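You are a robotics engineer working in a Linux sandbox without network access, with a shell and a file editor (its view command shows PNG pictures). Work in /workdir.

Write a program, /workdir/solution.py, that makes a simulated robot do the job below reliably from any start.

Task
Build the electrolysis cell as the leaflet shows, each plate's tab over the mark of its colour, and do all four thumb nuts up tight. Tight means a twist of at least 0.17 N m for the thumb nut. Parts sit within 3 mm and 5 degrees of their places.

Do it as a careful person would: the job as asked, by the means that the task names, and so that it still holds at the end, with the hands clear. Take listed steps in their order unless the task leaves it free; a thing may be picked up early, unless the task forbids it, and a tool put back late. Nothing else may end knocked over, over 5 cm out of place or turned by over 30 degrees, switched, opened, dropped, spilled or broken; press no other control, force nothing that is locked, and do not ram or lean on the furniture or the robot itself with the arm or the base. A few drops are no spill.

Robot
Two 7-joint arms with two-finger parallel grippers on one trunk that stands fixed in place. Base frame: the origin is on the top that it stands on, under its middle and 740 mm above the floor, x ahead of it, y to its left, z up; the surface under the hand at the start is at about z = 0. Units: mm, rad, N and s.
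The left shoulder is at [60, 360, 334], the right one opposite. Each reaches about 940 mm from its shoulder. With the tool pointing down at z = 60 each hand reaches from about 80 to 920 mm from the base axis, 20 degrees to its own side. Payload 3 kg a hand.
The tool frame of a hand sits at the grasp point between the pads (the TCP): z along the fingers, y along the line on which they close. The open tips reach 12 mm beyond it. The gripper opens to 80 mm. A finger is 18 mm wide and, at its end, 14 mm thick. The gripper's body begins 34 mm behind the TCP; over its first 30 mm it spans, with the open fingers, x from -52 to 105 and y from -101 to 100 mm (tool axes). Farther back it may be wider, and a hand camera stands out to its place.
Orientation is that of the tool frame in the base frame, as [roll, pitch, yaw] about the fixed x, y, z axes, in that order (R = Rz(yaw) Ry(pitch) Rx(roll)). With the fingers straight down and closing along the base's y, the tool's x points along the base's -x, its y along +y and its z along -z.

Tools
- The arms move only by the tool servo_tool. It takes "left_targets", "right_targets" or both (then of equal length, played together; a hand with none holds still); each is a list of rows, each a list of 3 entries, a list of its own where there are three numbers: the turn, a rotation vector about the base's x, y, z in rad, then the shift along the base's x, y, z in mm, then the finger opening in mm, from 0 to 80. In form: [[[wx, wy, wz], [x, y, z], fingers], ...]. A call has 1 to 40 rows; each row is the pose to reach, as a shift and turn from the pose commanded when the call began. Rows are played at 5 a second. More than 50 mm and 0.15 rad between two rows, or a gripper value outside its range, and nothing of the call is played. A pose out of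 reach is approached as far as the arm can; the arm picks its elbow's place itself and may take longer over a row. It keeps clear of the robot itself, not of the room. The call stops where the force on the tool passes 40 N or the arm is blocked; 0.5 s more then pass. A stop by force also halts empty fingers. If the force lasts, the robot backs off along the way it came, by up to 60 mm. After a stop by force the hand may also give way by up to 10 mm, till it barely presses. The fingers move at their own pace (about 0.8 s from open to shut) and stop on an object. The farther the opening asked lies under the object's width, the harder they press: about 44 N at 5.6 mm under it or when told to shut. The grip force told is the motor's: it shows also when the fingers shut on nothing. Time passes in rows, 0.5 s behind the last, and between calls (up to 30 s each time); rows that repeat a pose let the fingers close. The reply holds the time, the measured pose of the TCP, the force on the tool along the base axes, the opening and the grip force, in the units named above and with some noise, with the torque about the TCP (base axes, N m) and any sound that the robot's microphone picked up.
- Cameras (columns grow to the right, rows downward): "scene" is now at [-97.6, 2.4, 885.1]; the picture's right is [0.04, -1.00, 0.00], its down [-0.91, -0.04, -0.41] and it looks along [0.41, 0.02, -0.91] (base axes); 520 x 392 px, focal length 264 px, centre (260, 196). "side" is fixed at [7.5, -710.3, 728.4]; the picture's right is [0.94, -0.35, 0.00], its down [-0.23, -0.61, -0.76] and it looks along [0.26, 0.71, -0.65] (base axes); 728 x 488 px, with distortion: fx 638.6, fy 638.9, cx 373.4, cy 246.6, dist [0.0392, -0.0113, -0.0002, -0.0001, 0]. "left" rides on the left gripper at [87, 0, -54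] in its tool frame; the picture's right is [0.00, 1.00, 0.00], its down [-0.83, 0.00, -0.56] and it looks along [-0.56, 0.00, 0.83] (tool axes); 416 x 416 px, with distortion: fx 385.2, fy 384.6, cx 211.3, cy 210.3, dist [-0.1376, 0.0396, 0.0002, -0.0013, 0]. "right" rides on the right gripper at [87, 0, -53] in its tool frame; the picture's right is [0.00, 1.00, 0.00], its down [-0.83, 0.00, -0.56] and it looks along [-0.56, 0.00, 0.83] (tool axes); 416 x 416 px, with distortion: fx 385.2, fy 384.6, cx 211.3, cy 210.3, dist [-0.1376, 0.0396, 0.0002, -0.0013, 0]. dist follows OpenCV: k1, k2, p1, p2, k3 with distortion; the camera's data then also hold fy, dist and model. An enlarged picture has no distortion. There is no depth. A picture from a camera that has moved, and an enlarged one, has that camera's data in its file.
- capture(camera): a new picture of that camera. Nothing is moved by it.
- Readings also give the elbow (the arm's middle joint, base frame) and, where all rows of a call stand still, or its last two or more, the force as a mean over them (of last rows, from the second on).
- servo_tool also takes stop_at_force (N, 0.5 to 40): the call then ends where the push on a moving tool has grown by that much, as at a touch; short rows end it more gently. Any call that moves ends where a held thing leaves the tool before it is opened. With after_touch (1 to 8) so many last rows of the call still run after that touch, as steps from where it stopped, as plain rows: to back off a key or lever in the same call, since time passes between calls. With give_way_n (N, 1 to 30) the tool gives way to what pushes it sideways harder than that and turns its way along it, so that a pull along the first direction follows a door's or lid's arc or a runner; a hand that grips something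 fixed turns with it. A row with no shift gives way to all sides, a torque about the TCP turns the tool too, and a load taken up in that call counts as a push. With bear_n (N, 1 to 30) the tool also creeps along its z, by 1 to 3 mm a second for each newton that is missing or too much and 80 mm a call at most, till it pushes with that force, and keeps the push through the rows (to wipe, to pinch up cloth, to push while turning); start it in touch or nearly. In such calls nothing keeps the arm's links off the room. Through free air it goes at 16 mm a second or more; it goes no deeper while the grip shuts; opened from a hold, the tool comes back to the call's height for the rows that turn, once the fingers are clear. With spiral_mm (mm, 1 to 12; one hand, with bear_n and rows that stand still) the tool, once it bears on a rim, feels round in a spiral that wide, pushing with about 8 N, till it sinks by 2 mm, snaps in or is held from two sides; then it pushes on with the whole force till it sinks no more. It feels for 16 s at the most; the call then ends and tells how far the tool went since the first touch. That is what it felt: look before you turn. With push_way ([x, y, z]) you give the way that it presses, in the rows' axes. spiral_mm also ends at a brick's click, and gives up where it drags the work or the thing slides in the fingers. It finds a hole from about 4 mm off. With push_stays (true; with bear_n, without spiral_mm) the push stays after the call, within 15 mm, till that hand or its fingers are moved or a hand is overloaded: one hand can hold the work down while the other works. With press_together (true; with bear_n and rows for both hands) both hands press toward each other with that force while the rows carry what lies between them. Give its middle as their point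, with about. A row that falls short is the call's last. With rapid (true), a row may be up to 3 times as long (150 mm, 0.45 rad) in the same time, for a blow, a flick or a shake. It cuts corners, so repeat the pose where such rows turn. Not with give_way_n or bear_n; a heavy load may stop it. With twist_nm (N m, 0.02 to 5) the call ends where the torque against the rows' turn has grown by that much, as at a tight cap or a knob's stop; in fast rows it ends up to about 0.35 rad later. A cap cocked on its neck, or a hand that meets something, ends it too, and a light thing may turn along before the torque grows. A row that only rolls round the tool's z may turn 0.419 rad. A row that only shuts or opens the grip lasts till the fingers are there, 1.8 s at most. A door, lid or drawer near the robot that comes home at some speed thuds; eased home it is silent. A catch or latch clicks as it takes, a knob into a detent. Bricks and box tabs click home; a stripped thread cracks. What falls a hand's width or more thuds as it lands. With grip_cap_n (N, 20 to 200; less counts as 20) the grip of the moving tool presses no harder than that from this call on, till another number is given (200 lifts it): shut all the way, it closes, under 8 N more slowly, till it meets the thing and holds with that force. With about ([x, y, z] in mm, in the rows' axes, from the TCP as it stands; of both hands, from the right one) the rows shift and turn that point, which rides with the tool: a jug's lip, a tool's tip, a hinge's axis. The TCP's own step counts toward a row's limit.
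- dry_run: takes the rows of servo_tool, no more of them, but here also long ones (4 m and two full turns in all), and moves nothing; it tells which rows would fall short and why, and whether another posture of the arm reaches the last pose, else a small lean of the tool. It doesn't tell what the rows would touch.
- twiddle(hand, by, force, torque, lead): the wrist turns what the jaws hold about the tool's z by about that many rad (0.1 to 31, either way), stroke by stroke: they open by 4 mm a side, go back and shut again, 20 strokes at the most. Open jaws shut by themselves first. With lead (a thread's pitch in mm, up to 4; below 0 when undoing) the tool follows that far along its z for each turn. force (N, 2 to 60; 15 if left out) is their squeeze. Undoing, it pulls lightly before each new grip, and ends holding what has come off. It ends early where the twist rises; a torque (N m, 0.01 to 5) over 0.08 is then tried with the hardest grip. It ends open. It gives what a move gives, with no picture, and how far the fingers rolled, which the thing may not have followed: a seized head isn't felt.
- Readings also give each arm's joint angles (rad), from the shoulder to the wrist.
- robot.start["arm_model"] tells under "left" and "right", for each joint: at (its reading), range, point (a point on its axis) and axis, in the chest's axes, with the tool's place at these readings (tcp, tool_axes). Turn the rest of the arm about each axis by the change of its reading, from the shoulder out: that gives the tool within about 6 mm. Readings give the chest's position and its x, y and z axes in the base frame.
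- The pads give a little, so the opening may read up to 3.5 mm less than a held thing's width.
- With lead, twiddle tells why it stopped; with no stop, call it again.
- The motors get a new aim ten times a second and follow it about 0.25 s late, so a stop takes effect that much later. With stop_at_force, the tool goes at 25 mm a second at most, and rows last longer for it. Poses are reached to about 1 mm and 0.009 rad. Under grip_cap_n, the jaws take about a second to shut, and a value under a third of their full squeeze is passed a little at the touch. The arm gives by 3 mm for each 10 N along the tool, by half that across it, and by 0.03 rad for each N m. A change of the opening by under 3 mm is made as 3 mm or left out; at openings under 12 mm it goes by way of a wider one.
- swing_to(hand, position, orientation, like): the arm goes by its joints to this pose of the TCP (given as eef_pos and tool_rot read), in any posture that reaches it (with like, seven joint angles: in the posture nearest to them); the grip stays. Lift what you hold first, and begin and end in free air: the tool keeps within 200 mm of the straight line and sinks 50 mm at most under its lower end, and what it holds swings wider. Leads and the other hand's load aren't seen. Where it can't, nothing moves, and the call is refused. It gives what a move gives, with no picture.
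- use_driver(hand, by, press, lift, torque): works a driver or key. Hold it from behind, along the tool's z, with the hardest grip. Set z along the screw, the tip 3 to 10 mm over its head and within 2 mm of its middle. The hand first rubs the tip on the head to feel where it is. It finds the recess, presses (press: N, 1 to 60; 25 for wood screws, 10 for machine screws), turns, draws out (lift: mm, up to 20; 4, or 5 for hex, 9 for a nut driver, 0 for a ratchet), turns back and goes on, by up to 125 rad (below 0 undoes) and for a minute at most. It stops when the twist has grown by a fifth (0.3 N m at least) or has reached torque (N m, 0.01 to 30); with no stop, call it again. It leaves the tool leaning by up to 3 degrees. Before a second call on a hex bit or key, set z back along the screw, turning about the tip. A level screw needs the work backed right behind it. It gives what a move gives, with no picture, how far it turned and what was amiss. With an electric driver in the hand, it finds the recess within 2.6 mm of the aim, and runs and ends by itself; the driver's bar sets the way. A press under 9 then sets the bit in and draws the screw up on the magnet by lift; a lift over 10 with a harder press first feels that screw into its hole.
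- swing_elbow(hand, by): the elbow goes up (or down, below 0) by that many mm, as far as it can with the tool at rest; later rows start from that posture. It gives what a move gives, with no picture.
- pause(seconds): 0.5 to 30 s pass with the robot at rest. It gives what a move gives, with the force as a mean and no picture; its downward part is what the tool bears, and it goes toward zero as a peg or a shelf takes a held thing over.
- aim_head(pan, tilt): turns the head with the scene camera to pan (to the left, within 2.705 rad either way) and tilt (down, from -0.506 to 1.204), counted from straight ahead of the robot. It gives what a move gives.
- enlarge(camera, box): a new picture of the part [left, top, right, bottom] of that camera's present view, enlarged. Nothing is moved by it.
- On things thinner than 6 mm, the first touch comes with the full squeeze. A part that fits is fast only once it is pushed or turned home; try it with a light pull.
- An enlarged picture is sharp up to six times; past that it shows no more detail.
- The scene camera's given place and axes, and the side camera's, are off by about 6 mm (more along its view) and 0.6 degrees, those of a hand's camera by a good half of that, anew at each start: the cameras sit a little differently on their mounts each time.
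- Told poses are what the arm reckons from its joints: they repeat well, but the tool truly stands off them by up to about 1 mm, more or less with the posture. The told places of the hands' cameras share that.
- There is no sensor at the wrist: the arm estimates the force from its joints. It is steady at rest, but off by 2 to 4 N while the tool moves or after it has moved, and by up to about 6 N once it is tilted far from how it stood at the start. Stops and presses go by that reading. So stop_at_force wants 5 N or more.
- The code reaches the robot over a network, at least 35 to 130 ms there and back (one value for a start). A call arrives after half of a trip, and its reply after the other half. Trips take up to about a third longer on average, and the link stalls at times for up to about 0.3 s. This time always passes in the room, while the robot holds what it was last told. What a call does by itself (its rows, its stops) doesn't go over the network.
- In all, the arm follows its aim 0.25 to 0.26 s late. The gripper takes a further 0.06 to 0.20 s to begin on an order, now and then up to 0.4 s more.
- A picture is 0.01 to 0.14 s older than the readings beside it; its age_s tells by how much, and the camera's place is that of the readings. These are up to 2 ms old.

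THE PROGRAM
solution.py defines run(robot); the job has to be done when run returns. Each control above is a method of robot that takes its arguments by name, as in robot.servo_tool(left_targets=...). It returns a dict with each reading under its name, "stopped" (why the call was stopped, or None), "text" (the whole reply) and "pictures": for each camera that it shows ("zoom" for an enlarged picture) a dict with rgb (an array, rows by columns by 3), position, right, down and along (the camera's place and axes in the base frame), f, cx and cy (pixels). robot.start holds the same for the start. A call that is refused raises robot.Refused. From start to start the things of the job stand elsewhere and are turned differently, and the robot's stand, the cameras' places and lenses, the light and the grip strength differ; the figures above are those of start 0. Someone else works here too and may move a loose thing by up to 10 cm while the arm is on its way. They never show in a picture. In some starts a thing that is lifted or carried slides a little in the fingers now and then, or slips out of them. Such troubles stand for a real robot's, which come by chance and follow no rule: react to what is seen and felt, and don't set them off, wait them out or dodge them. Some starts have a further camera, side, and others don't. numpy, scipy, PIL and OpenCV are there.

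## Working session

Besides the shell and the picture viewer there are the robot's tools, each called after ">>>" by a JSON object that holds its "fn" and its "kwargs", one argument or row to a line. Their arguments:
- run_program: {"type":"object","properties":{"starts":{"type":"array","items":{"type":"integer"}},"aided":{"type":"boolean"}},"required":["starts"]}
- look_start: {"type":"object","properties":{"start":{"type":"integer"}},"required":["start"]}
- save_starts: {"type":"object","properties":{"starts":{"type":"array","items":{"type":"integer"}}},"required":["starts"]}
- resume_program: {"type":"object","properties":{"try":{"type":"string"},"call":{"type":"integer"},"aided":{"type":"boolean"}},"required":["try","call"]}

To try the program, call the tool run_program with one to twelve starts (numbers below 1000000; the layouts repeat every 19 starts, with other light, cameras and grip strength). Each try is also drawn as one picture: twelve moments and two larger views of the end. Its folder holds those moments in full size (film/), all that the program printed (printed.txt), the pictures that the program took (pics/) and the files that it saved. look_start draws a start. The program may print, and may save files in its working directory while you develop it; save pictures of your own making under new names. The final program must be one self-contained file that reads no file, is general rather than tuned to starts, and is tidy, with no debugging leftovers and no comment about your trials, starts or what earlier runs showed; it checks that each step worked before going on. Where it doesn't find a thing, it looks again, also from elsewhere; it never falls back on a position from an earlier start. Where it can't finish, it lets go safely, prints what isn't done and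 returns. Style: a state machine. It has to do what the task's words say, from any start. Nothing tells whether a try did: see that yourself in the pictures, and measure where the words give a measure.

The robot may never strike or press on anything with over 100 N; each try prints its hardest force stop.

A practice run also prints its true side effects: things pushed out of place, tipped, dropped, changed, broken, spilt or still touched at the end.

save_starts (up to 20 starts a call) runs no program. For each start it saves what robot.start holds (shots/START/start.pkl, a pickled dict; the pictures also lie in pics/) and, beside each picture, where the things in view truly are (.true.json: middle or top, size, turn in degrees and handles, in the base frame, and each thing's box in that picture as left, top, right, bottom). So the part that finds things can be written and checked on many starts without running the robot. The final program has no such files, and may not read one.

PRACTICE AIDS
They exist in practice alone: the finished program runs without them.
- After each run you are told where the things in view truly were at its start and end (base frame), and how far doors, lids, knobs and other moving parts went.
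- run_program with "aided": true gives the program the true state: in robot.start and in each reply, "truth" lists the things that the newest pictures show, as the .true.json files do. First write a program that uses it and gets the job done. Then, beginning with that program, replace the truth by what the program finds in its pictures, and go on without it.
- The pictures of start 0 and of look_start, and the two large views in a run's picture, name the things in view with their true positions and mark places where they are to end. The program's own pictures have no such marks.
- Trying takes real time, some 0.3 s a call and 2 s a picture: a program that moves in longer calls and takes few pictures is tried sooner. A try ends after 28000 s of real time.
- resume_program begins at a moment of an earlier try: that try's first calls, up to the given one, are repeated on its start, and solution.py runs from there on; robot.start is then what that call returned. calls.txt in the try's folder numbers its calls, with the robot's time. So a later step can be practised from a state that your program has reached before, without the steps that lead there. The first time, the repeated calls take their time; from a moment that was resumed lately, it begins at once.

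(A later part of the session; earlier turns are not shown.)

```bash
cd /workdir; cat dev/m0_head.py dev/m1_body.py dev/m2_arms.py
```

```text
"""Builds the electrolysis cell: five sheets, the top block, two clamp bars and four thumb nuts.

The head camera finds things roughly. The hand cameras, calibrated on the cell's coloured marks,
fit edge models of the parts before each grip, in the grip, and after each part is put on.
Lengths are in mm, angles in rad; a pose is a 4 x 4 matrix in the base frame.
"""
import copy
import heapq
import itertools
import math
from dataclasses import dataclass, field, replace
from enum import Enum, auto

import cv2
import numpy as np
from scipy.spatial.transform import Rotation

HANDS = ("left", "right")
OTHER = {"left": "right", "right": "left"}


class Trouble(Exception):
    """A step did not work out; the state machine decides what to try next."""


class Refusal(Trouble):
    """The robot refused a call and did not move."""


# ---------------------------------------------------------------- poses

def pose(shift=(0, 0, 0), turn=(0, 0, 0)):
    """The pose with this position and rotation vector."""
    T = np.eye(4)
    T[:3, :3] = Rotation.from_rotvec(np.array(turn, float)).as_matrix()
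    T[:3, 3] = shift
    return T


def flat(x, y, z, yaw):
    return pose((x, y, z), (0, 0, yaw))


def moved(T, shift):
    """T shifted along the base axes."""
    return pose(shift) @ T


def inverse(T):
    return np.linalg.inv(T)


def carry(T, points):
    return np.asarray(points, float) @ T[:3, :3].T + T[:3, 3]


def turn_of(R):
    return Rotation.from_matrix(R[:3, :3]).as_rotvec()


def euler_of(T):
    """Roll, pitch and yaw."""
    return [math.atan2(T[2, 1], T[2, 2]), math.atan2(-T[2, 0], math.hypot(T[0, 0], T[1, 0])), yaw_of(T)]


def yaw_of(T):
    return math.atan2(T[1, 0], T[0, 0])


def tilt_of(T):
    return math.acos(min(1.0, abs(T[2, 2])))


def apart(A, B):
    """The distance and the angle between two poses."""
    return np.linalg.norm(A[:3, 3] - B[:3, 3]), np.linalg.norm(turn_of(A @ inverse(B)))


def between(A, B, share):
    T = pose(turn=share * turn_of(B @ inverse(A))) @ A
    T[:3, 3] = A[:3, 3] + share * (B[:3, 3] - A[:3, 3])
    return T


DOWN = pose(turn=(math.pi, 0, 0))
HALF_TURN = pose(turn=(0, 0, math.pi))


# ---------------------------------------------------------------- the arms
# The right arm is modelled; the left one is its mirror image.

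LINKS = ((0, 333, 0), (0, 0, -1), (0, 316, 1), (82.5, 0, 1), (-82.5, 384, -1), (0, 0, 1), (88, 0, 1))
FOOT = np.array([60.0, -360.0, 1.0])
TOOL_LENGTH = 207.0
JOINT_SIGN = np.array([1, 1, 1, -1, 1, -1, 1.0])
JOINT_ZERO = np.array([0, 0, 0, 0, 0, math.pi, math.pi])
JOINT_LOW = np.array([-2.86, -1.725, -2.86, 0.11, -2.86, -0.57, -3.645])
JOINT_HIGH = np.array([2.86, 1.725, 2.86, 3.035, 2.86, 3.12, 2.075])
MIRROR = {"right": np.eye(4), "left": np.diag([1.0, -1, 1, 1])}
PARKED = np.array([0.3, -0.45, 0, 1.4, 0, 1.6, -0.8])

# Spheres that cover an arm: link, centre in the link's frame, radius.
SPHERES = np.array(
    [(0, 0, 0, 40, 78), (0, 0, 0, 90, 72), (0, -85, 0, 50, 70),
     (1, 0, 0, -190, 60), (1, 0, 0, -130, 60), (1, 0, -35, -70, 60), (1, 0, -30, 0, 60), (1, 0, -70, 0, 60),
     (2, 0, 0, 30, 60), (2, 0, 0, 70, 60), (2, 0, -70, 35, 60), (2, 0, -120, 0, 60), (2, 0, -170, 0, 60),
     (3, 0, 0, -100, 58), (3, 40, 30, -40, 56), (3, 82, 60, 0, 55), (3, 82, 20, 0, 55),
     (4, 0, 0, 20, 55), (4, 0, 0, 60, 55), (4, -45, 45, 30, 56), (4, -82, 100, 0, 58),
     (5, 0, 0, -230, 58), (5, 0, 35, -180, 50), (5, 0, 75, -130, 32), (5, 0, 82, -80, 34),
     (5, 0, 50, 0, 52), (5, 0, 70, 0, 50), (6, 0, 0, 0, 52), (6, 88, 32, 0, 48), (6, 88, -10, 0, 48),
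     (7, 0, 0, -140, 47), (7, 0, -65, -122, 28), (7, 87, 0, -54, 22), (7, 55, 0, -75, 22), (7, -20, 0, -70, 32)]
    + [(7, 0, y, z, 33) for y in (-68, -34, 0, 34, 68) for z in (-66, -80)], float)
SPHERE_LINK = SPHERES[:, 0].astype(int)
RADII = SPHERES[:, 4]
UPPER, LOWER = SPHERE_LINK <= 2, SPHERE_LINK >= 5
MOVING = SPHERE_LINK >= 3
# The post that carries the head leans back from the origin.
POST = np.array([(-8, 0, 20, 48), (-5, 0, 60, 30)] + [(-25 - 0.17 * z, 0, z, 30) for z in range(100, 900, 40)], float)
BODY_MARGIN = 31.0
FINGERTIPS = np.array([(x, y, 12.0) for x in (-48, 48) for y in (-56, 56)])


def link_step(i, angle):
    a, d, sin_twist = LINKS[i]
    cos_twist = 1 - abs(sin_twist)
    c, s = np.cos(angle), np.sin(angle)
    zero = np.zeros_like(c)
    rows = [[c, -s, zero, zero + a],
            [s * cos_twist, c * cos_twist, zero - sin_twist, zero - d * sin_twist],
            [s * sin_twist, c * sin_twist, zero + cos_twist, zero + d * cos_twist],
            [zero, zero, zero, zero + 1]]
    return np.moveaxis(np.array(rows), -1, 0)


def link_frames(q):
    """The right arm's eight frames, the last one at the TCP, for each row of joint angles."""
    q = np.atleast_2d(q) * JOINT_SIGN + JOINT_ZERO
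    frames = [np.tile(pose(FOOT), (len(q), 1, 1))]
    for i in range(7):
        frames.append(frames[-1] @ link_step(i, q[:, i]))
    frames[7][:, :3, 3] += TOOL_LENGTH * frames[7][:, :3, 2]
    return np.stack(frames, 1)


def tool_poses(hand, q):
    return MIRROR[hand] @ link_frames(q)[:, 7] @ MIRROR[hand]


def sphere_centres(hand, q):
    frames = link_frames(q)[:, SPHERE_LINK]
    centres = np.einsum("nkij,kj->nki", frames[..., :3, :3], SPHERES[:, 1:4]) + frames[..., :3, 3]
    return centres @ MIRROR[hand][:3, :3]


def postures(hand, T):
    """Joint angles that give the tool pose T, in closed form for a sweep of the last joint."""
    T = MIRROR[hand] @ T @ MIRROR[hand]
    q7 = np.linspace(JOINT_LOW[6], JOINT_HIGH[6], 150) + JOINT_ZERO[6]
    R6 = T[:3, :3] @ link_step(6, q7)[:, :3, :3].transpose(0, 2, 1)
    to_shoulder = FOOT + (0, 0, 333) - (T[:3, 3] - TOOL_LENGTH * T[:3, 2] - 88 * R6[:, :, 0])
    upper, fore = math.hypot(82.5, 316), math.hypot(82.5, 384)
    cos_elbow = (upper ** 2 + fore ** 2 - (to_shoulder ** 2).sum(1)) / (2 * upper * fore)
    q4 = np.arccos(np.clip(cos_elbow, -1, 1)) - math.pi - math.atan2(82.5, 316) - math.atan2(82.5, 384)
    vx = 82.5 - 82.5 * np.cos(q4) - 316 * np.sin(q4)
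    vy = 82.5 * np.sin(q4) - 316 * np.cos(q4) - 384
    v6 = np.einsum("nij,ni->nj", R6, to_shoulder)
    good = np.flatnonzero((abs(cos_elbow) < 0.995) & (abs(v6[:, 2]) < abs(vx)))
    q5 = np.arcsin(v6[good, 2] / vx[good])
    q5 = np.concatenate([q5, math.pi - q5])
    q4, q7, R6, vx, vy, v6 = (a[np.tile(good, 2)] for a in (q4, q7, R6, vx, vy, v6))
    q6 = np.arctan2(vy, vx * np.cos(q5)) - np.arctan2(v6[:, 1], v6[:, 0])
    R3 = R6 @ (link_step(3, q4) @ link_step(4, q5) @ link_step(5, q6))[:, :3, :3].transpose(0, 2, 1)
    q = np.concatenate([
        np.stack([np.arctan2(s * R3[:, 1, 2], s * R3[:, 0, 2]), s * np.arccos(np.clip(R3[:, 2, 2], -1, 1)),
                  np.arctan2(s * R3[:, 2, 1], -s * R3[:, 2, 0]), q4, q5, q6, q7], 1) for s in (1, -1)])
    middle = (JOINT_LOW + JOINT_HIGH) / 2
    q = ((q - JOINT_ZERO) * JOINT_SIGN - middle + math.pi) % math.tau - math.pi + middle
    return q[((q > JOINT_LOW) & (q < JOINT_HIGH)).all(1) & (abs(q[:, 2]) < 2.0)]


def follow(hand, q, goal):
    """The postures along a straight move from q to the pose goal, or None if it falls short."""
    start = link_frames(q)[0, 7]
    goal = MIRROR[hand] @ goal @ MIRROR[hand]
    distance, angle = apart(start, goal)
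    steps = max(1, math.ceil(distance / 25), math.ceil(angle / 0.15))
    path, q = [], np.array(q, float)
    for step in range(1, steps + 1):
        aim = between(start, goal, step / steps)
        for _ in range(12):
            frames = link_frames(q)[0]
            tool = frames[7]
            error = np.r_[aim[:3, 3] - tool[:3, 3], 300 * turn_of(aim[:3, :3] @ tool[:3, :3].T)]
            if np.linalg.norm(error) < 0.5:
                break
            axes = frames[1:, :3, 2] * JOINT_SIGN[:, None]
            J = np.c_[np.cross(axes, tool[:3, 3] - frames[1:, :3, 3]), 300 * axes].T
            for _ in range(2):
                change = J.T @ np.linalg.solve(J @ J.T + 25 * np.eye(6), error)
                J = J * ~(((q >= JOINT_HIGH) & (change > 0)) | ((q <= JOINT_LOW) & (change < 0)))
            q = np.clip(q + change, JOINT_LOW, JOINT_HIGH)
        else:
            return None
        path.append(q)


def gaps(centres, radii, others, other_radii):
    """The least gap between two sets of spheres, for each posture."""
    squares = ((centres ** 2).sum(-1)[..., None] + (others ** 2).sum(-1)[..., None, :]
               - 2 * centres @ np.swapaxes(others, -1, -2))
    return (np.sqrt(np.maximum(squares, 0)) - radii[:, None] - other_radii).min((1, 2))


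def off_slab(points, T, half):
    """How far points lie outside a box with the pose T and these half sizes."""
    d = abs((points - T[:3, 3]) @ T[:3, :3]) - half
    return np.linalg.norm(np.maximum(d, 0), axis=-1) + np.minimum(d.max(-1), 0)


LEAFLET_DEPTH, LEAFLET_WIDTH, LEAFLET_HEIGHT = 193.0, 420.0, 265.0
TABLE_MIDDLE = np.array([330.0, 0, 0])


class Room:
    """What the arms have to keep clear of: each other, the post, the table, the leaflet, the cell."""

    def __init__(self):
        self.leaflet = None
        self.cell = None
        self.load = np.zeros((0, 3))    # the corners of a carried part, in the tool's frame

    def off_leaflet(self, points):
        """How far points lie from the leaflet's stand and from the wall behind it."""
        half = np.array([LEAFLET_DEPTH, LEAFLET_WIDTH, LEAFLET_HEIGHT]) / 2
        slope = self.leaflet[:3, :3] @ (-half[2], 0, half[0]) / math.hypot(half[0], half[2])
        stand = off_slab(points, self.leaflet @ pose(half * (1, 0, 1)), half)
        stand = np.maximum(stand, (points - self.leaflet[:3, 3]) @ slope - 3)
        return np.minimum(stand, self.leaflet[0, 3] + LEAFLET_DEPTH + 25 - points[..., 0])

    def clearance(self, hand, q, other=PARKED, travelling=False):
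        """The room to spare for each posture; below 0 the posture is too close to something."""
        centres = sphere_centres(hand, q)
        moving, radii = centres[:, MOVING], RADII[MOVING]
        spare = [gaps(centres[:, LOWER], RADII[LOWER], centres[:, UPPER], RADII[UPPER]) - BODY_MARGIN,
                 gaps(moving, radii, sphere_centres(OTHER[hand], other)[0], RADII) - BODY_MARGIN,
                 gaps(moving, radii, POST[:, :3], POST[:, 3]) - BODY_MARGIN]
        arm = SPHERE_LINK[MOVING] < 7
        spare.append((moving[:, arm, 2] - radii[arm]).min(1) - 50)
        if travelling:
            tools = tool_poses(hand, q)
            tips = np.r_[FINGERTIPS, self.load] @ tools[:, :3, :3].transpose(0, 2, 1) + tools[:, None, :3, 3]
            moving, radii = np.concatenate([moving, tips], 1), np.r_[radii, np.zeros(tips.shape[1])]
            spare.append((moving[..., 2] - radii).min(1) - 55)
            if self.cell is not None:
                body = off_slab(moving, self.cell @ pose((0, 0, 45)), np.array([75, 55, 45])) - radii
                spare.append(body.min(1) - 12)
        if self.leaflet is not None:
            spare.append((self.off_leaflet(moving) - radii).min(1) - (25 if travelling else 6))
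        return np.min(spare, 0)

    def posture(self, hand, T, near=None, travelling=False):
        """The best clear posture for the tool pose T and its cost, or (None, inf)."""
        q = postures(hand, T)
        q = q[abs(q[:, 4]) < 1.9]
        if len(q) == 0:
            return None, math.inf
        spare = self.clearance(hand, q, travelling=travelling)
        slack = np.minimum(q - JOINT_LOW, JOINT_HIGH - q)
        cost = (np.maximum(0, 1 - slack / (0.3, 0.3, 0.3, 0.12, 0.3, 0.3, 0.45)) ** 2).sum(1) * 2
        cost += 2.5 * np.maximum(0, 1 - spare / 25) + 0.25 * q[:, 2] ** 2 + 0.4 * q[:, 4] ** 2
        if near is not None:
            cost += 0.12 * abs(q - near).sum(1)
        cost[spare < 0] = math.inf
        best = cost.argmin()
        return (q[best], cost[best]) if cost[best] < math.inf else (None, math.inf)

    def glide(self, hand, q, goal, travelling=False):
        """The posture after a straight move from q to the goal, or None if that is not clear."""
        path = follow(hand, q, goal)
        if path is None:
            return None
        spare = self.clearance(hand, np.r_[[q], path], travelling=travelling)
        return path[-1] if spare.min() > min(0, spare[0]) - 3 else None

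    def above(self, hand, q, height):
        """The posture higher up from which the tool can glide to where it is at q, or None."""
        tool = tool_poses(hand, q)[0]
        inward = (TABLE_MIDDLE - tool[:3, 3]) * (1, 1, 0)
        inward /= np.linalg.norm(inward) + 1e-6
        for up, aside in ((1, 0), (1, 0.5), (0.6, 0), (0.6, 0.6), (0.3, 0.3)):
            high = self.glide(hand, q, moved(tool, height * (aside * inward + (0, 0, up))))
            if high is not None:
                return high
        return None

    def roll_range(self, hand, q):
        """How far the tool can roll back and forth about its z by the last joint alone."""
        reaches = []
        for way in (-1, 1):
            angles = np.arange(1, 30) * 0.2
            sweep = q + np.outer(angles * way * MIRROR[hand][1, 1], np.eye(7)[6])
            clear = (self.clearance(hand, sweep) > 0) & (sweep[:, 6] > JOINT_LOW[6] + 0.4) & (sweep[:, 6] < JOINT_HIGH[6] - 0.4)
            reaches.append(0.2 * np.argmin(clear))
        return reaches

    def leg_clear(self, hand, a, b, other):
        """Whether the joints can go straight from a to b, no closer to anything than at the ends."""
        q = np.linspace(a, b, 3 + int(abs(b - a).max() / 0.06))
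        tools = tool_poses(hand, q)[:, :3, 3]
        chord = np.linspace(tools[0], tools[-1], 30)
        if np.linalg.norm(tools[:, None] - chord, axis=2).min(1).max() > 160:
            return False
        if tools[:, 2].min() < min(tools[0, 2], tools[-1, 2]) - 35:
            return False
        spare = self.clearance(hand, q, other, travelling=True)
        return spare.min() >= min(0, spare[0], spare[-1]) - 1.5

    def waypoints(self, hand, ends, scattered):
        """Postures that a way between the ends may lead through: above them, over the table, or at random."""
        stops, chance = [], np.random.default_rng(0)
        for end in ends:
            tool = tool_poses(hand, end)[0]
            outward = tool[:3, 3] - MIRROR[hand][:3, :3] @ FOOT
            outward *= (1, 1, 0) / np.linalg.norm(outward[:2])
            for out, up in ((0, 90), (90, 70), (-70, 130)):
                path = follow(hand, end, moved(tool, out * outward + (0, 0, up)))
                if path is not None:
                    stops.append(path[-1])
            stops += [np.array([q1, -0.15, 0, 2.2, 0, 1.1, end[6]]) for q1 in (-1.2, -0.5, 0.1, 0.6, 1.0)]
            for spread in (0.2, 0.5) * scattered:
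                near = np.clip(chance.normal(end, spread, (40, 7)), JOINT_LOW + 0.1, JOINT_HIGH - 0.1)
                stops += list(near[np.argsort(-self.clearance(hand, near, travelling=True))[:15]])
        return np.array(stops)

    def route(self, hand, start, goal, other, barred=()):
        """The postures to swing through from start to goal: the shortest chain of clear legs."""
        def usable_leg(a, b):
            refused = any(abs(a - first).max() < 0.1 and abs(b - last).max() < 0.1 for first, last in barred)
            return not refused and self.leg_clear(hand, a, b, other)

        if usable_leg(start, goal):
            return [goal]
        for scattered in (False, True):
            stops = self.waypoints(hand, (start, goal), scattered)
            stops = np.r_[[start, goal], stops[self.clearance(hand, stops, other, travelling=True) > 5]]
            length = abs(stops[:, None] - stops).max(2) + 0.2 * abs(stops[:, None] - stops).sum(2) + 0.8
            frontier, seen = [(0.0, 0.0, [0])], set()
            while frontier:
                _, so_far, chain = heapq.heappop(frontier)
                last = chain[-1]
                if last in seen or (len(chain) > 1 and not usable_leg(stops[chain[-2]], stops[last])):
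                    continue
                if last == 1:
                    return list(stops[chain[1:]])
                seen.add(last)
                for n in set(range(len(stops))) - seen:
                    further = so_far + length[last, n]
                    heapq.heappush(frontier, (further + length[n, 1] * (n != 1), further, chain + [n]))
        raise Trouble(f"the {hand} arm has no clear way")


class Arms:
    """The robot's controls, in terms of poses."""

    def __init__(self, robot, room):
        self.robot, self.room, self.reading = robot, room, robot.start
        self.opening = {hand: 80.0 for hand in HANDS}
        self.aim = {hand: self.tool(hand) for hand in HANDS}

    def call(self, control, **arguments):
        try:
            reply = getattr(self.robot, control)(**arguments)
        except self.robot.Refused as refusal:
            raise Refusal(f"{control} was refused: {refusal}") from refusal
        if "left_eef_pos" in reply:
            self.reading = reply
        return reply

    def tool(self, hand):
        T = pose(self.reading[f"{hand}_eef_pos"])
        T[:3, :3] = Rotation.from_euler("xyz", self.reading[f"{hand}_tool_rot"]).as_matrix()
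        return T

    def joints(self, hand):
        return np.array(self.reading[f"{hand}_joint angles"], float)

    def width(self, hand):
        return self.reading[f"{hand}_gripper_width"]

    def squeezing(self, hand):
        """Whether the fingers are shut on something."""
        return self.width(hand) > self.opening[hand] + 4

    def drive(self, hand, control, goal, arguments):
        """Calls a control that moves the hand, and keeps track of the pose that the arm is told to hold."""
        reply = self.call(control, **arguments)
        tool, stopped = self.tool(hand), reply["stopped"]
        arrived = goal is not None and stopped is None and apart(tool, goal)[0] < 2.5
        self.aim[hand] = between(goal, tool, 0.3) if arrived else tool
        if "left the tool" in (stopped or ""):
            raise Trouble("the part slipped out of the fingers")
        return stopped

    def play(self, hand, rows, goal=None, **options):
        """Plays rows that lead to the goal; tells why they were stopped, or None."""
        return self.drive(hand, "servo_tool", goal, {f"{hand}_targets": rows, **options})

    def rows(self, hand, goal, step=45.0):
        """The rows of a straight move from the present pose."""
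        tool = self.aim[hand]
        shift, turn = goal[:3, 3] - tool[:3, 3], turn_of(goal @ inverse(tool))
        count = min(38, max(1, math.ceil(np.linalg.norm(shift) / step), math.ceil(np.linalg.norm(turn) / 0.14)))
        return [[(turn * n / count).tolist(), (shift * n / count).tolist(), self.opening[hand]]
                for n in range(1, count + 1)]

    def still(self, hand, count):
        return [[[0, 0, 0], [0, 0, 0], self.opening[hand]]] * count

    def slide(self, hand, goal, step=45.0, **options):
        """Moves straight toward the goal; tells what stopped the move, or None."""
        return self.play(hand, self.rows(hand, goal, step), goal, **options)

    def move(self, hand, goal, step=45.0, **options):
        """Moves straight to the goal through what should be free air."""
        stopped = self.slide(hand, goal, step, **options)
        if stopped or apart(self.tool(hand), goal)[0] > 6:
            raise Trouble(f"the {hand} hand did not get where it should: {stopped or 'it fell short'}")

    def settle(self, hand, goal, tolerance):
        """Corrects the tool's pose until it is that near the goal, as far as the arm allows."""
        for _ in range(4):
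            distance, angle = apart(self.tool(hand), goal)
            if distance < tolerance and angle < tolerance / 50:
                break
            self.move(hand, goal)

    def roll(self, hand, angle, sink=0.0, step=0.4, **options):
        """Turns the upright tool clockwise, as seen from above, and lowers it meanwhile."""
        count = math.ceil(abs(angle) / step)
        rows = [[[0, 0, -angle * n / count], [0, 0, -sink * n / count], self.opening[hand]] for n in range(1, count + 1)]
        self.play(hand, rows, moved(self.aim[hand] @ flat(0, 0, 0, angle), (0, 0, -sink)), **options)

    def torque(self, hand):
        """The torque about the upright on the resting tool."""
        return self.call("pause", seconds=0.5)[f"{hand}_moment"][2]

    def fingers(self, hand, opening, **options):
        self.opening[hand] = float(np.clip(opening, 0, 80))
        self.play(hand, self.still(hand, 1), self.aim[hand], **options)

    def swing(self, hand, q):
        T = tool_poses(hand, q)[0]
        stopped = self.drive(hand, "swing_to", None, dict(
            hand=hand, position=T[:3, 3].tolist(), orientation=euler_of(T), like=q.tolist()))
        if stopped:
            raise Trouble(f"the {hand} arm was stopped on its way: {stopped}")

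    def travel(self, hand, q):
        """Brings the arm to a posture through free air."""
        goal, barred = tool_poses(hand, q)[0], []
        distance, angle = apart(self.tool(hand), goal)
        end = self.room.glide(hand, self.joints(hand), goal, travelling=True) if distance < 200 and angle < 0.8 else None
        if end is not None and abs(end - q).max() < 0.25:
            return self.move(hand, goal)
        while len(barred) < 5:
            for stop in self.room.route(hand, self.joints(hand), q, self.joints(OTHER[hand]), barred):
                try:
                    self.swing(hand, stop)
                except Refusal:
                    barred.append((self.joints(hand), stop))
                    break
            else:
                return
        raise Trouble(f"the {hand} arm finds no way")

    def rise(self, hand, height=130.0):
        """Lifts the tool out of whatever it is among, toward that height."""
        missing = height - self.tool(hand)[2, 3]
        if missing > 40:
            self.slide(hand, moved(self.tool(hand), (0, 0, 35)), step=12)
            missing -= 35
        q = self.room.above(hand, self.joints(hand), missing) if missing > 10 else None
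        if q is not None:
            self.slide(hand, tool_poses(hand, q)[0], step=30)

    def park(self, hands=HANDS):
        for hand in hands:
            if apart(self.tool(hand), tool_poses(hand, PARKED)[0])[0] > 15:
                self.rise(hand)
                self.travel(hand, PARKED)

    def engage(self, hand, q):
        """Brings one arm to a posture, with the other one out of its way."""
        self.park([OTHER[hand]])
        self.travel(hand, q)

    def retreat(self, reach, distance):
        """Draws the tool back the way it came, and on upward."""
        hand, high = reach.hand, tool_poses(reach.hand, reach.high)[0]
        self.move(hand, moved(self.aim[hand], -distance * reach.way), step=12)
        if apart(self.tool(hand), high)[1] < 0.3:
            self.slide(hand, high, step=30)
        else:
            self.rise(hand, high[2, 3])
```

```bash
cd /workdir; cat dev/m5_plan.py; cat dev/dbg.py; cat dev/x3.py; cat dev/an8.py
```

```text
# ---------------------------------------------------------------- planning grips

TIP = 12.0              # how far the fingertips reach beyond the TCP
TIP_GAP = 0.7           # what they keep free of a surface below them
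LOW_LOOK, HOVER, HIGH_LOOK = 45.0, 25.0, 65.0
RELEASE = 8.0           # how far the fingers open to let a part go
DETOUR = 9.0            # the cost of setting a part down and taking it anew
DOWNWARD = np.array([0, 0, -1.0])
TABLE = box((-300, 1000), (-1000, 1000), (-50, 0))
PITCHES = (0, -0.2, 0.2, -0.35, 0.35, -0.47, 0.47, -0.6, 0.6)
PAD_HEIGHT = 19.0       # how far above the fingertips the pads still hold
DRAGS, NUDGES = (60.0, 110.0), (24.0, 16.0, 32.0)
STROKE = 3.6            # the turn of the wrist on a nut, where there is room for it
NUT_HELD = DOWN @ pose((0, 0, -7))
NUT_UPRIGHT = -0.994    # a held nut's axis along the tool's z, at the least
CAMERA_PLACE, CAMERA_SIGHT = np.array([87, 0, -54]), np.array([-0.45, 0, 0.893])


def gripper(tool, closed, opened):
    """The room that the gripper takes, with a margin, while the fingers go between two openings."""
    boxes = [box((-27, 27), (-103, 103), (-100, -31.5)), box((-34, 34), (-103, 103), (-100, -55)),
             box((-54, 0), (-24, 24), (-100, -43)), box((0, 80), (-10, 10), (-100, -55)),
             Box(pose(CAMERA_PLACE, (0, -0.59, 0)), np.full(3, 16.0))]
    for side in (-1, 1):
        for x, thickness, z in ((10.5, 15, (-7, TIP + TIP_GAP)), (12, 22, (-20, -7)), (12, 29, (-32, -20))):
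            boxes.append(box((-x, x), (side * (closed / 2 - 1), side * (opened / 2 + thickness)), z))
    return [solid.at(tool) for solid in boxes]


def corners_of(boxes):
    return np.concatenate([solid.corners() for solid in boxes])


def first_hit(points, way, boxes):
    """How far the points can go along the way before one of them enters a box."""
    nearest = math.inf
    for solid in boxes:
        enter, leave = crossings(points, way, solid)
        nearest = enter[enter < leave].min(initial=nearest)
    return nearest


class Clutter:
    """The things around a place."""

    def __init__(self, boxes, place, radius=170.0):
        self.boxes = [TABLE] + [b for b in boxes if off_slab(np.asarray(place), b.pose, b.half) < radius]
        points = np.concatenate([np.zeros((0, 3))] + [b.wires() for b in self.boxes[1:]])
        self.points = points[np.linalg.norm((points - place)[:, :2], axis=1) < radius]

    def leeway(self, boxes, way=DOWNWARD):
        """How far the boxes can go along the way; below 0 they have gone too far already."""
        return min(first_hit(corners_of(boxes), way, self.boxes), first_hit(self.points, -way, boxes))

    def resting(self, shape, T):
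        """The level pose in which the shape comes to rest at T's place, or None if it would tip there."""
        level = flat(*T[:3, 3], yaw_of(T))
        level = moved(level, self.leeway(shape.bulk(level)) * DOWNWARD)
        x, y, z = shape.half
        quarters = [box((a * x / 4, a * x), (b * y / 4, b * y), (-z, z)).at(level) for a in (-1, 1) for b in (-1, 1)]
        return level if all(self.leeway([quarter]) < 4.5 for quarter in quarters) else None


@dataclass
class Step:
    """A part of the cell and its seats in the cell's frame, which differ only by the part's symmetry."""
    shape: Shape
    seats: list
    guide_top: float    # the top of the pins or rods that it goes on
    highest: float      # how far above its seat they guide it well enough to let it go


def assembly():
    """The steps of the leaflet."""
    steps, foot = [], STACK_FOOT
    for shape, yaws in ((GASKET, (0, 1)), (ANODE, (1,)), (MEMBRANE, (0, 1)), (CATHODE, (0,)),
                        (GASKET, (0, 1)), (BLOCK, (0, 1))):
        half = shape.half[2]
        steps.append(Step(shape, [flat(0, 0, foot + half, yaw * math.pi) for yaw in yaws], PIN_TOP, PIN_TOP - 5 - foot))
        foot += 2 * half
    for x in (ROD_X, -ROD_X):
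        steps.append(Step(BAR, [flat(x, 0, foot + 4, yaw * math.pi / 2) for yaw in (1, -1)], ROD_TOP, 9))
    for x, y in RODS:
        steps.append(Step(NUT, [flat(x, y, NUT_SEAT, yaw * math.pi / 6) for yaw in range(12)], ROD_TOP, 1))
    return steps


def tidied(shape, T):
    """The same pose by the part's symmetry: face up, or for a nut with its y level."""
    if shape is NUT:
        return T @ flat(0, 0, 0, math.atan2(T[2, 1], T[2, 0]))
    return T @ DOWN if T[2, 2] < 0 else T


@dataclass
class Reach:
    """A pose of a hand's tool, the way in which the tool comes to it, and the posture above it."""
    hand: str
    tool: np.ndarray
    cost: float
    way: np.ndarray = field(default_factory=DOWNWARD.copy)
    width: float = 0.0      # of the part between the fingers
    opening: float = 0.0    # of the fingers around it
    on_floor: bool = False
    shift: np.ndarray = None    # the way along which shut fingers then move the part
    high: np.ndarray = None

    def back(self, distance):
        return moved(self.tool, -distance * self.way)

    def alike(self, other):
        return (other is not None and self.hand == other.hand and (self.shift is None) == (other.shift is None)
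                and math.dist(self.tool[:3, 3], other.tool[:3, 3]) < 25
                and (self.tool[:3, :3] * other.tool[:3, :3]).sum() > 1 + 2 * math.cos(0.25))


class Planner:
    """Chooses how parts are taken, put on the cell and set down."""

    def __init__(self, room, joints):
        self.room, self.joints = room, joints
        self.failed, self.outlooks = [], []     # what not to try again in the same way

    def cheapest(self, options, distance, extra=None, like=None):
        """The option that costs least with its posture, of those that the tool can draw back from.

        Options like an earlier plan are favoured, and those like a failed one are shunned.
        """
        for option in options:
            option.cost += 2.5 * sum(option.alike(other) for other in self.failed) - 1.5 * option.alike(like)
        best = None
        for option in sorted(options, key=lambda entry: entry.cost):
            limit = best.cost - 0.1 if best else math.inf
            if option.cost >= limit:
                break
            q, cost = self.room.posture(option.hand, option.tool, self.joints(option.hand))
            cost += option.cost
            if extra and cost < limit:
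                cost += extra(option, q)
            if cost >= limit:
                continue
            low = self.room.glide(option.hand, q, option.back(distance))
            high = None if low is None else self.room.above(option.hand, low, HIGH_LOOK)
            if high is not None:
                best = replace(option, cost=cost, high=high)
        return best

    def lookout(self, point, distance):
        """A hand's pose for a look at the point from that far, or None."""
        choices = []
        for hand, yaw, lean in itertools.product(HANDS, np.arange(12) * math.tau / 12, (0, -0.3, 0.3)):
            tool = flat(0, 0, 0, yaw) @ DOWN @ pose(turn=(0, lean, 0))
            tool[:3, 3] = point - tool[:3, :3] @ (CAMERA_PLACE + distance * CAMERA_SIGHT)
            q, cost = self.room.posture(hand, tool, self.joints(hand), travelling=True)
            if q is not None and not hidden(carry(tool, CAMERA_PLACE), point[None], LEAFLET.bulk(self.room.leaflet))[0]:
                again = sum(apart(tool, seen)[0] < 100 and apart(tool, seen)[1] < 1.2 for seen in self.outlooks)
                choices.append(Reach(hand, tool, cost + abs(lean + 0.15) + 3 * again, high=q))
        best = min(choices, key=lambda choice: choice.cost, default=None)
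        self.outlooks += [best.tool] if best else []
        return best

    def circuit(self, hand, stations):
        """Postures for looks at the cell from these stations, turned to the side that suits the arm best."""
        rounds = [[self.room.posture(hand, flat(*self.room.cell[:3, 3], n * math.tau / 8) @ station @ DOWN, None, True)
                   for station in stations] for n in range(8)]
        best = min(rounds, key=lambda stops: sum(min(cost, 20) for _, cost in stops))
        return [q for q, _ in best if q is not None]

    def placing(self, step, hand, held, width, clutter, like=None):
        """How the hand, with the part at held in its frame, puts it on the cell; None if it can't."""
        if held[2, 2] > (NUT_UPRIGHT if step.shape is NUT else -0.85):
            return None
        if step.shape is NUT:
            held = pose(held[:3, 3]) @ DOWN
        options = []
        for seat in step.seats:
            tool = self.room.cell @ seat @ inverse(held)
            lift = max(0, -clutter.leeway(gripper(tool, width, width + RELEASE)))
            if lift <= step.highest:
                options.append(Reach(hand, moved(tool, (0, 0, lift)), 0.04 * lift, width=width))
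        return self.cheapest(options, HOVER, self.turning_cost if step.shape is NUT else None, like)

    def turning_cost(self, option, q):
        forth = self.room.roll_range(option.hand, q)[1]
        return math.inf if forth < 1.2 else 0.8 * max(0, STROKE - forth)

    def turning(self, place):
        """How a hand best takes a nut that is on its rod at this place in the cell's frame, to turn it on."""
        tools = [self.room.cell @ flat(*place, n * math.tau / 12) @ inverse(NUT_HELD) for n in range(12)]
        return self.cheapest([Reach(hand, tool, 0.0) for tool in tools for hand in HANDS], HOVER, self.turning_cost)

    def grips(self, shape, T, clutter):
        """The grips with which the fingers can close on the part at T."""
        for hold in shape.holds:
            solid = hold.solid.at(T)
            along, closing = solid.pose[:3, :2].T
            if abs(closing[2]) > (0.25 if shape is NUT else 0.75):
                continue
            lines = [closing]
            if abs(closing[2]) > 0.03 and shape is not NUT:
                lines.append(closing * (1, 1, 0) / math.hypot(*closing[:2]))
            wires = solid.wires()
            for line, sign in itertools.product(lines, (1, -1)):
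                side = np.cross(sign * line, DOWNWARD) / math.hypot(*line[:2])
                plumb = np.c_[side, sign * line, np.cross(side, sign * line)]
                up = T[:3, 2] @ plumb
                square = np.clip(math.atan2(-up[0], -up[2]), -0.8, 0.8)
                for pitch, offset in itertools.product([p for p in PITCHES if abs(p - square) > 0.05] + [square], hold.offsets):
                    tool = pose(solid.pose[:3, 3] + offset * along)
                    tool[:3, :3] = plumb @ pose(turn=(0, pitch, 0))[:3, :3]
                    askew = math.acos(np.clip(-tool[:3, 2] @ T[:3, 2], -1, 1)) + math.acos(min(1, line @ closing))
                    cost = hold.cost + 0.04 * abs(offset) + tilt_of(tool) + 3 * askew
                    yield from self.closing_on(wires, hold.bite, Reach("", tool, cost, way=plumb[:, 2]), clutter)

    @staticmethod
    def closing_on(wires, bite, grip, clutter):
        """Centres the tool on a hold and lowers it as far as is good or the clutter lets it."""
        points = carry(inverse(grip.tool), wires)
        points = points[abs(points[:, 0]) < 8]
        low, high = points[:, 1].min(), points[:, 1].max()
        tops = [points[abs(points[:, 1] - y) < 0.9, 2].min() for y in (low, high)]
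        bite = min(bite, max(4, bite - abs(tops[0] - tops[1]) / 2))
        tool = grip.tool @ pose((0, (low + high) / 2, max(tops) + bite - TIP))
        for play in (5, 2.5):
            opening = high - low + 2 * play
            short = max(0, -clutter.leeway(gripper(tool, high - low, opening), grip.way))
            if 1.5 < bite - short < PAD_HEIGHT - abs(tops[0] - tops[1]) and opening < 79:
                cost = grip.cost + 0.15 * min(short, 8) + 1.5 / (bite - short) + 0.3 * (5 - play)
                yield replace(grip, tool=moved(tool, -short * grip.way), cost=cost, width=high - low,
                              opening=opening, on_floor=bite - short < 4)
            if not short:
                break

    def picking(self, step, T, boxes, cell_clutter, like=None):
        """The best grip on the part at T, with an eye to putting it on the cell; None if there is none."""
        onward = {}

        def placing_cost(option, q):
            held = inverse(option.tool) @ T
            if step.shape is NUT and held[2, 2] < NUT_UPRIGHT:
                held = NUT_HELD
            key = (option.hand, *np.round(held[:3, 3] / 4), *np.round(held[:3, :3].ravel() * 12))
            if key not in onward:
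                placing = self.placing(step, option.hand, held, option.width, cell_clutter)
                onward[key] = min(placing.cost, DETOUR - 1) if placing else DETOUR
            return onward[key]

        grips = self.grips(step.shape, T, Clutter(boxes, T[:3, 3]))
        return self.cheapest([replace(grip, hand=hand) for grip in grips for hand in HANDS], LOW_LOOK, placing_cost, like)

    @staticmethod
    def drags(shape, T, clutter):
        """The shifts by which the part at T can be dragged, each with the pose and the points for the press.

        A sheet that leans steeply is pressed on its high side, which tips it level on what it leans on.
        """
        if shape.half[1] > 20 and abs(T[2, 1]) > 0.25:
            uphill = np.sign(T[2, 1])
            for length in NUDGES:
                shift = flat(0, 0, 0, yaw_of(T))[:3, 1] * uphill * length
                lying = clutter.resting(shape, moved(T, shift))
                if lying is not None and lying[2, 3] < T[2, 3] + 8:
                    yield shift, moved(lying, -shift), [(x, 0.85 * uphill, 1) for x in (0, -0.3, 0.3)]
        shifts = [flat(0, 0, 0, n * math.tau / 12)[:3, 0] * length for length in DRAGS for n in range(12)]
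        for shift in sorted(shifts, key=lambda s: 2 * np.linalg.norm(s) + math.dist(T[:3, 3] + s, TABLE_MIDDLE)):
            if min(clutter.leeway(shape.bulk(moved(T, n / 5 * shift))) for n in range(1, 6)) > -2.5:
                yield shift, T, [(x, y, 1) for x in (0, -0.7, 0.7) for y in (0, -0.6, 0.6)]

    def dragging(self, step, T, boxes, cell_clutter, like=None):
        """How to press on a part with shut fingers and drag it to where it can be gripped, or None."""
        shape, clutter = step.shape, Clutter(boxes, T[:3, 3], 260)

        def blocked(option, q):
            end = moved(option.tool, option.shift)
            leeway = min(clutter.leeway(gripper(tool, 2, 2)) for tool in (option.tool, end))
            return 0 if leeway > -2 and self.room.glide(option.hand, q, end) is not None else math.inf

        for shift, pressed, points in self.drags(shape, T, clutter):
            lying = clutter.resting(shape, moved(pressed, shift))
            if lying is None or self.picking(step, lying, boxes, cell_clutter) is None:
                continue
            top, options = Clutter(shape.bulk(pressed), T[:3, 3]), []
            for point, n in itertools.product(carry(pressed, shape.half * points), range(12)):
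                tool = flat(*point, n * math.tau / 12) @ DOWN
                tool = moved(tool, (top.leeway(gripper(tool, 2, 2)) + TIP_GAP) * DOWNWARD)
                cost = DETOUR + 0.03 * math.dist(point[:2], T[:2, 3]) + 0.1 * (tool[2, 3] - T[2, 3] - TIP)
                options += [Reach(hand, tool, cost, shift=shift) for hand in HANDS]
            option = self.cheapest(options, LOW_LOOK, blocked, like)
            if option:
                return option
        return None

    @staticmethod
    def release_pose(shape, held, width):
        """The tool's pose over a flat top at the origin that lets the part go as level and low as can be."""
        up = (DOWN @ held)[:3, 2]
        lean, axis = math.acos(np.clip(up[2], -1, 1)), np.array([up[1], -up[0], 0]) / (math.hypot(*up[:2]) + 1e-9)
        choices = []
        for angle in np.minimum(lean, np.arange(7) * 0.15):
            tool = pose(turn=angle * axis) @ DOWN
            tool = moved(tool, -(tool @ held)[:3, 3])
            part, fingers = (corners_of(boxes)[:, 2].min()
                             for boxes in (shape.bulk(tool @ held), gripper(tool, width, width + RELEASE)))
            fall = max(0, part - fingers)
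            choices.append((0.1 * fall + (fall / 14) ** 4 - 3 * angle, moved(tool, (0, 0, fall - part))))
        return min(choices, key=lambda choice: choice[0])[1]

    def setting_down(self, step, hand, held, width, boxes, cell_clutter):
        """How to lay the held part on a free spot where it is easy to take, and how it will lie there."""
        shape = step.shape
        release = self.release_pose(shape, held, width)
        half = abs(corners_of(shape.boxes)).max(0)
        level = flat(0, 0, half[2], yaw_of(release @ held))
        footprint = box((-half[0] - 12, half[0] + 12), (-half[1] - 24, half[1] + 24), (-half[2], half[2]))
        spots = grid((400, 0, 0), (210, 560), 35)
        here = tool_poses(hand, self.joints(hand))[0, :3, 3]
        spots = spots[np.argsort(np.linalg.norm(spots - here, axis=1) + np.linalg.norm(spots - TABLE_MIDDLE, axis=1))]
        for spot in spots:
            clutter, options = Clutter(boxes, spot), []
            for yaw in np.arange(8) * math.tau / 8:
                place = flat(*spot, yaw)
                room_taken = footprint.at(place @ level)
                floor = -clutter.leeway([room_taken])
                even = all(first_hit(corner[None], DOWNWARD, clutter.boxes) + floor < 0.5
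                           for corner in room_taken.corners()[::2]) and floor < 6
                tool = moved(place @ release, (0, 0, floor))
                if even and clutter.leeway(gripper(tool, width, width + RELEASE)) > -0.5:
                    options.append(Reach(hand, tool, 0.0, width=width))
            option = self.cheapest(options, LOW_LOOK)
            if option:
                lying = option.tool @ inverse(release) @ level
                again = self.picking(step, lying, boxes, cell_clutter)
                if again and again.cost < DETOUR:
                    return option, lying
        raise Trouble(f"there is no free spot to set the {shape.name} down")


import pickle, time, traceback
_F = open('log.txt', 'w'); _VIEWS = []; _J = {}; _N = [0]
np.set_printoptions(precision=1, suppress=True, linewidth=200)
def _log(*a): print(*a, file=_F, flush=True)
_NAMES = {'cell gasket':GASKET,'anode plate':ANODE,'cathode plate':CATHODE,'membrane frame':MEMBRANE,'top cell block':BLOCK,'clamp bar':BAR,'thumb nut':NUT,'cell base':CELL,'leaflet':LEAFLET}
def _tpose(t):
    T=flat(*t['centre'],math.radians(t['yaw'])); n=t['name']
    if 'anode' in n: T=T@flat(12,0,0,math.pi)
    if 'cathode' in n: T=T@flat(-12,0,0,0)
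    if 'bar' in n: T=T@flat(0,0,0,math.pi/2)
    if 'base' in n: T[2,3]=0
    if n=='leaflet': T=T@flat(0,-96.5,-133,math.pi/2)
    return T
def _ps(T): return 'None' if T is None else '(%.1f %.1f %.1f y%.0f t%.0f)' % (*T[:3,3], math.degrees(yaw_of(T)), math.degrees(math.acos(np.clip(T[2,2],-1,1))))
def _vs(shape, T):
    ts = [t for t in _J.get('truth', []) if getattr(_NAMES.get(t['name']),'name',0)==shape.name]
    if not ts or T is None: return ''
    t = min(ts, key=lambda t: math.dist(_tpose(t)[:3,3], T[:3,3]))
    return ' err%s tt%s' % (T[:3,3]-_tpose(t)[:3,3], t['tilt'])
_call = Arms.call
def _logged(self, control, **a):
    _N[0] += 1
    try: r = _call(self, control, **a)
    except Trouble as e: _log('  #%d' % _N[0], control, 'REFUSED', str(e)[:200]); raise
    if r.get('truth'): _J['truth'] = r['truth']
    h = a.get('hand') or ('left' if 'left_targets' in a else 'right' if 'right_targets' in a else None)
    if h:
        ex = [l[:100] for l in r['text'].split('\n') if l and not l.startswith(('left','right','chest','head','clock','truth','stop'))]
        o = {k:v for k,v in a.items() if k not in ('hand','left_targets','right_targets','position','orientation','like')}
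        T = self.tool(h)
        _log('  #%d' % _N[0], r['clock'], control[:5], h[0], o or '', T[:3,3], 'y%.0f t%.0f' % (math.degrees(yaw_of(T)), math.degrees(tilt_of(T))), 'w', r[h+'_gripper_width'], 'g', r[h+'_gripper_force'], 'F', r[h+'_wrist_force'], 'Mz', r[h+'_moment'][2], (r['stopped'] or '')[:70], ex or '')
    return r
Arms.call = _logged
_look = Eyes.look
def _looked(self, hand):
    v = _look(self, hand); j = _J['job']
    _VIEWS.append(dict(n=_N[0], hand=hand, rgb=np.uint8(np.clip(v.rgb,0,255)), told=v.told, mount=v.camera.mount, focal=v.focal, centre=v.centre, known=np.packbits(v.known), grain=v.grain, tool=self.arms.tool(hand), width=self.arms.width(hand), truth=_J.get('truth'), state=_J['state'], cell=j.room.cell, held=j.held, part=j.part and (j.part.shape.name, j.part.pose), built=[(t.shape.name,t.pose.copy()) for t in j.world.built], loose=[(t.shape.name,t.pose) for t in j.world.loose], fixtures=[(t.shape.name,t.pose) for t in j.world.trays+[j.world.leaflet]]))
    _log('  look', len(_VIEWS)-1, hand[0])
    return v
Eyes.look = _looked
def _wrapfit(name):
    f = globals()[name]
    def g(shape, *a, **k):
        _J['depth'] = _J.get('depth', 0) + 1
        try: out = f(shape, *a, **k)
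        finally: _J['depth'] -= 1
        if not _J['depth']:
            for T, s in (out if name == 'search' else [out]): _log('   ', name, shape.name, _ps(T), '%.2f' % s, _vs(shape, T))
        return out
    globals()[name] = g
for _n in ('search', 'locate', 'best_fit', 'fit'): _wrapfit(_n)
def _wrapstate(name):
    f = getattr(Job, name)
    def g(self):
        _J['state'] = name; t0 = time.process_time()
        _log(name.upper(), self.todo[0].shape.name if self.todo else '', 12-len(self.todo))
        try: out = f(self)
        except Trouble as e: _log('TROUBLE', name, e); raise
        r = self.reach
        if name in ('choose','approach','carry','align') and r: _log('   plan', r.hand, _ps(r.tool), 'c%.1f w%.1f o%.0f' % (r.cost, r.width, r.opening), 'floor'*int(r.on_floor), '' if r.shift is None else r.shift, 'part', self.part and _ps(self.part.pose), 'held', _ps(self.held), 'cpu%.0f' % (time.process_time()-t0))
        return out
    setattr(Job, name, g)
for _s in State:
    if hasattr(Job, _s.name.lower()): _wrapstate(_s.name.lower())
_stroke = Job.stroke
def _stroked(self, nut, angle, squeeze):
    t = _stroke(self, nut, angle, squeeze); _log('   STROKE nut', [n is nut for n in self.nuts].index(True), 'a%.1f twist %.2f h%.2f' % (angle, t, self.height_of(nut))); return t
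Job.stroke = _stroked
_print = print
def print(*a, **k):
    if k or a[0].startswith(('Not done', 'The cell')): _print(*a, **k)
    else: _J.setdefault('tr', []).append(a[0][:45])
_route = Room.route
def _routed(self, hand, start, goal, other, barred=()):
    try: return _route(self, hand, start, goal, other, barred)
    except Trouble: _log('   NOROUTE', hand, np.round(start,2).tolist(), np.round(goal,2).tolist(), np.round(other,2).tolist()); raise
Room.route = _routed
def run(robot):
    job = _J['job'] = Job(robot); _J['truth'] = robot.start.get('truth', [])
    try: job.run()
    except Exception: _log(traceback.format_exc()); raise
    finally: _log('END', job.arms.reading['clock'], _J.get('tr')); pickle.dump(_VIEWS, open('views.pkl', 'wb'))
def run(robot):
    room=Room(); A=Arms(robot,room); _J['truth']=[]; _J['state']='x'; h='right'
    room.leaflet=flat(535,36,0,0); room.cell=flat(300.7,121.3,0,math.radians(138)); P=Planner(room,A.joints); A.opening[h]=33.
    def tr(p):
        A.call('capture',camera=h)
        t=min([t for t in _J['truth'] if t['name']=='thumb nut'],key=lambda t:math.dist(t['centre'][:2],p[:2]))
        return t['yaw']
    def pair():
        w=A.width(h); m=A.torque(h); A.fingers(h,30); return round(m-A.torque(h),2),w
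    def goto(k):
        R=P.turning(np.r_[RODS[k],79.0]); assert R.hand==h
        A.travel(h,R.high); A.move(h,R.back(25)); A.move(h,R.tool,step=5); A.settle(h,R.tool,.4); return R
    try:
        R=goto(0); p=R.tool[:3,3]; _log('T',tr(p)); a=0
        for k in range(16):
            A.fingers(h,0,grip_cap_n=200); w0=A.width(h); A.roll(h,.23,step=.115); a+=.23
            _log('A',round(a,2),w0,pair(),tr(p))
        A.roll(h,-a); A.settle(h,R.tool,.4); a=0
        for k in range(14):
            A.fingers(h,0,grip_cap_n=200); w0=A.width(h); A.roll(h,.06,step=.03); a+=.06
            _log('B',round(a,2),w0,pair())
        _log('T',tr(p)); A.retreat(R,HOVER)
        for nut,thr,st in ((1,.15,.1),(2,.2,.05),(3,.25,.1)):
            R=goto(nut); p=R.tool[:3,3]; _log('T',tr(p)); a=0
            for k in range(11):
                A.fingers(h,0,grip_cap_n=200); w0=A.width(h); y0=yaw_of(A.tool(h))
                n=int(.9/st); rows=[[[0,0,-st*i],[0,0,0],0] for i in range(1,n+1)]
                s=A.play(h,rows,None,twist_nm=thr); d=(y0-yaw_of(A.tool(h))+.2)%math.tau-.2; a+=d
                _log('C',thr,'turned %.2f'%d,bool(s),w0,pair(),tr(p))
                if a>2.6: A.roll(h,-a); A.settle(h,R.tool,.4); a=0
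            A.retreat(R,HOVER)
    except Exception: _log(traceback.format_exc())
from lib import *
import re
for run in sys.argv[1:]:
    V=views(run); L=open(f'/workdir/runs/{run}/log.txt').read().split('\n')
    ev=[];cur=None
    for l in L:
        m=re.match(r'  look (\d+)',l)
        if m: cur=dict(v=int(m[1]),s=[]); ev.append(cur)
        m=re.match(r'   STROKE nut (\d) a(\S+) twist (\S+) h(\S+)',l)
        if m: cur['s'].append((int(m[1]),float(m[2]),float(m[3]),float(m[4])))
    ev=[e for e in ev if V[e['v']]['state'] in('tighten','run_down')]
    def nuts(e):
        d=V[e['v']]; c=[t for t in d['truth'] if t['name']=='cell base'][0]; C=tpose(c); out={}
        for t in d['truth']:
            if t['name']=='thumb nut':
                p=carry(inverse(C),t['centre']); k=int(np.argmin([math.dist(p[:2],r) for r in RODS])); out[k]=(t['yaw']-c['yaw'],t['centre'][2])
        return out,c['yaw']
    print(run)
    for a,b in zip(ev,ev[1:]):
        if not a['s'] or V[a['v']]['state']!='tighten': continue
        k=a['s'][0][0]; (A,ca),(B,cb)=nuts(a),nuts(b); cmd=sum(s[1] for s in a['s'])
        if k not in A or k not in B: continue
        d=math.radians(A[k][0]-B[k][0]); d=(d+0.5)%math.tau-0.5
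        print(f" n{k} {V[a['v']]['hand'][0]} cmd{cmd:.1f} got{d:.2f} z{B[k][1]:.0f} cell{cb-ca:.0f}",[s[2] for s in a['s']],end=' |' if k<3 else '\n')
```

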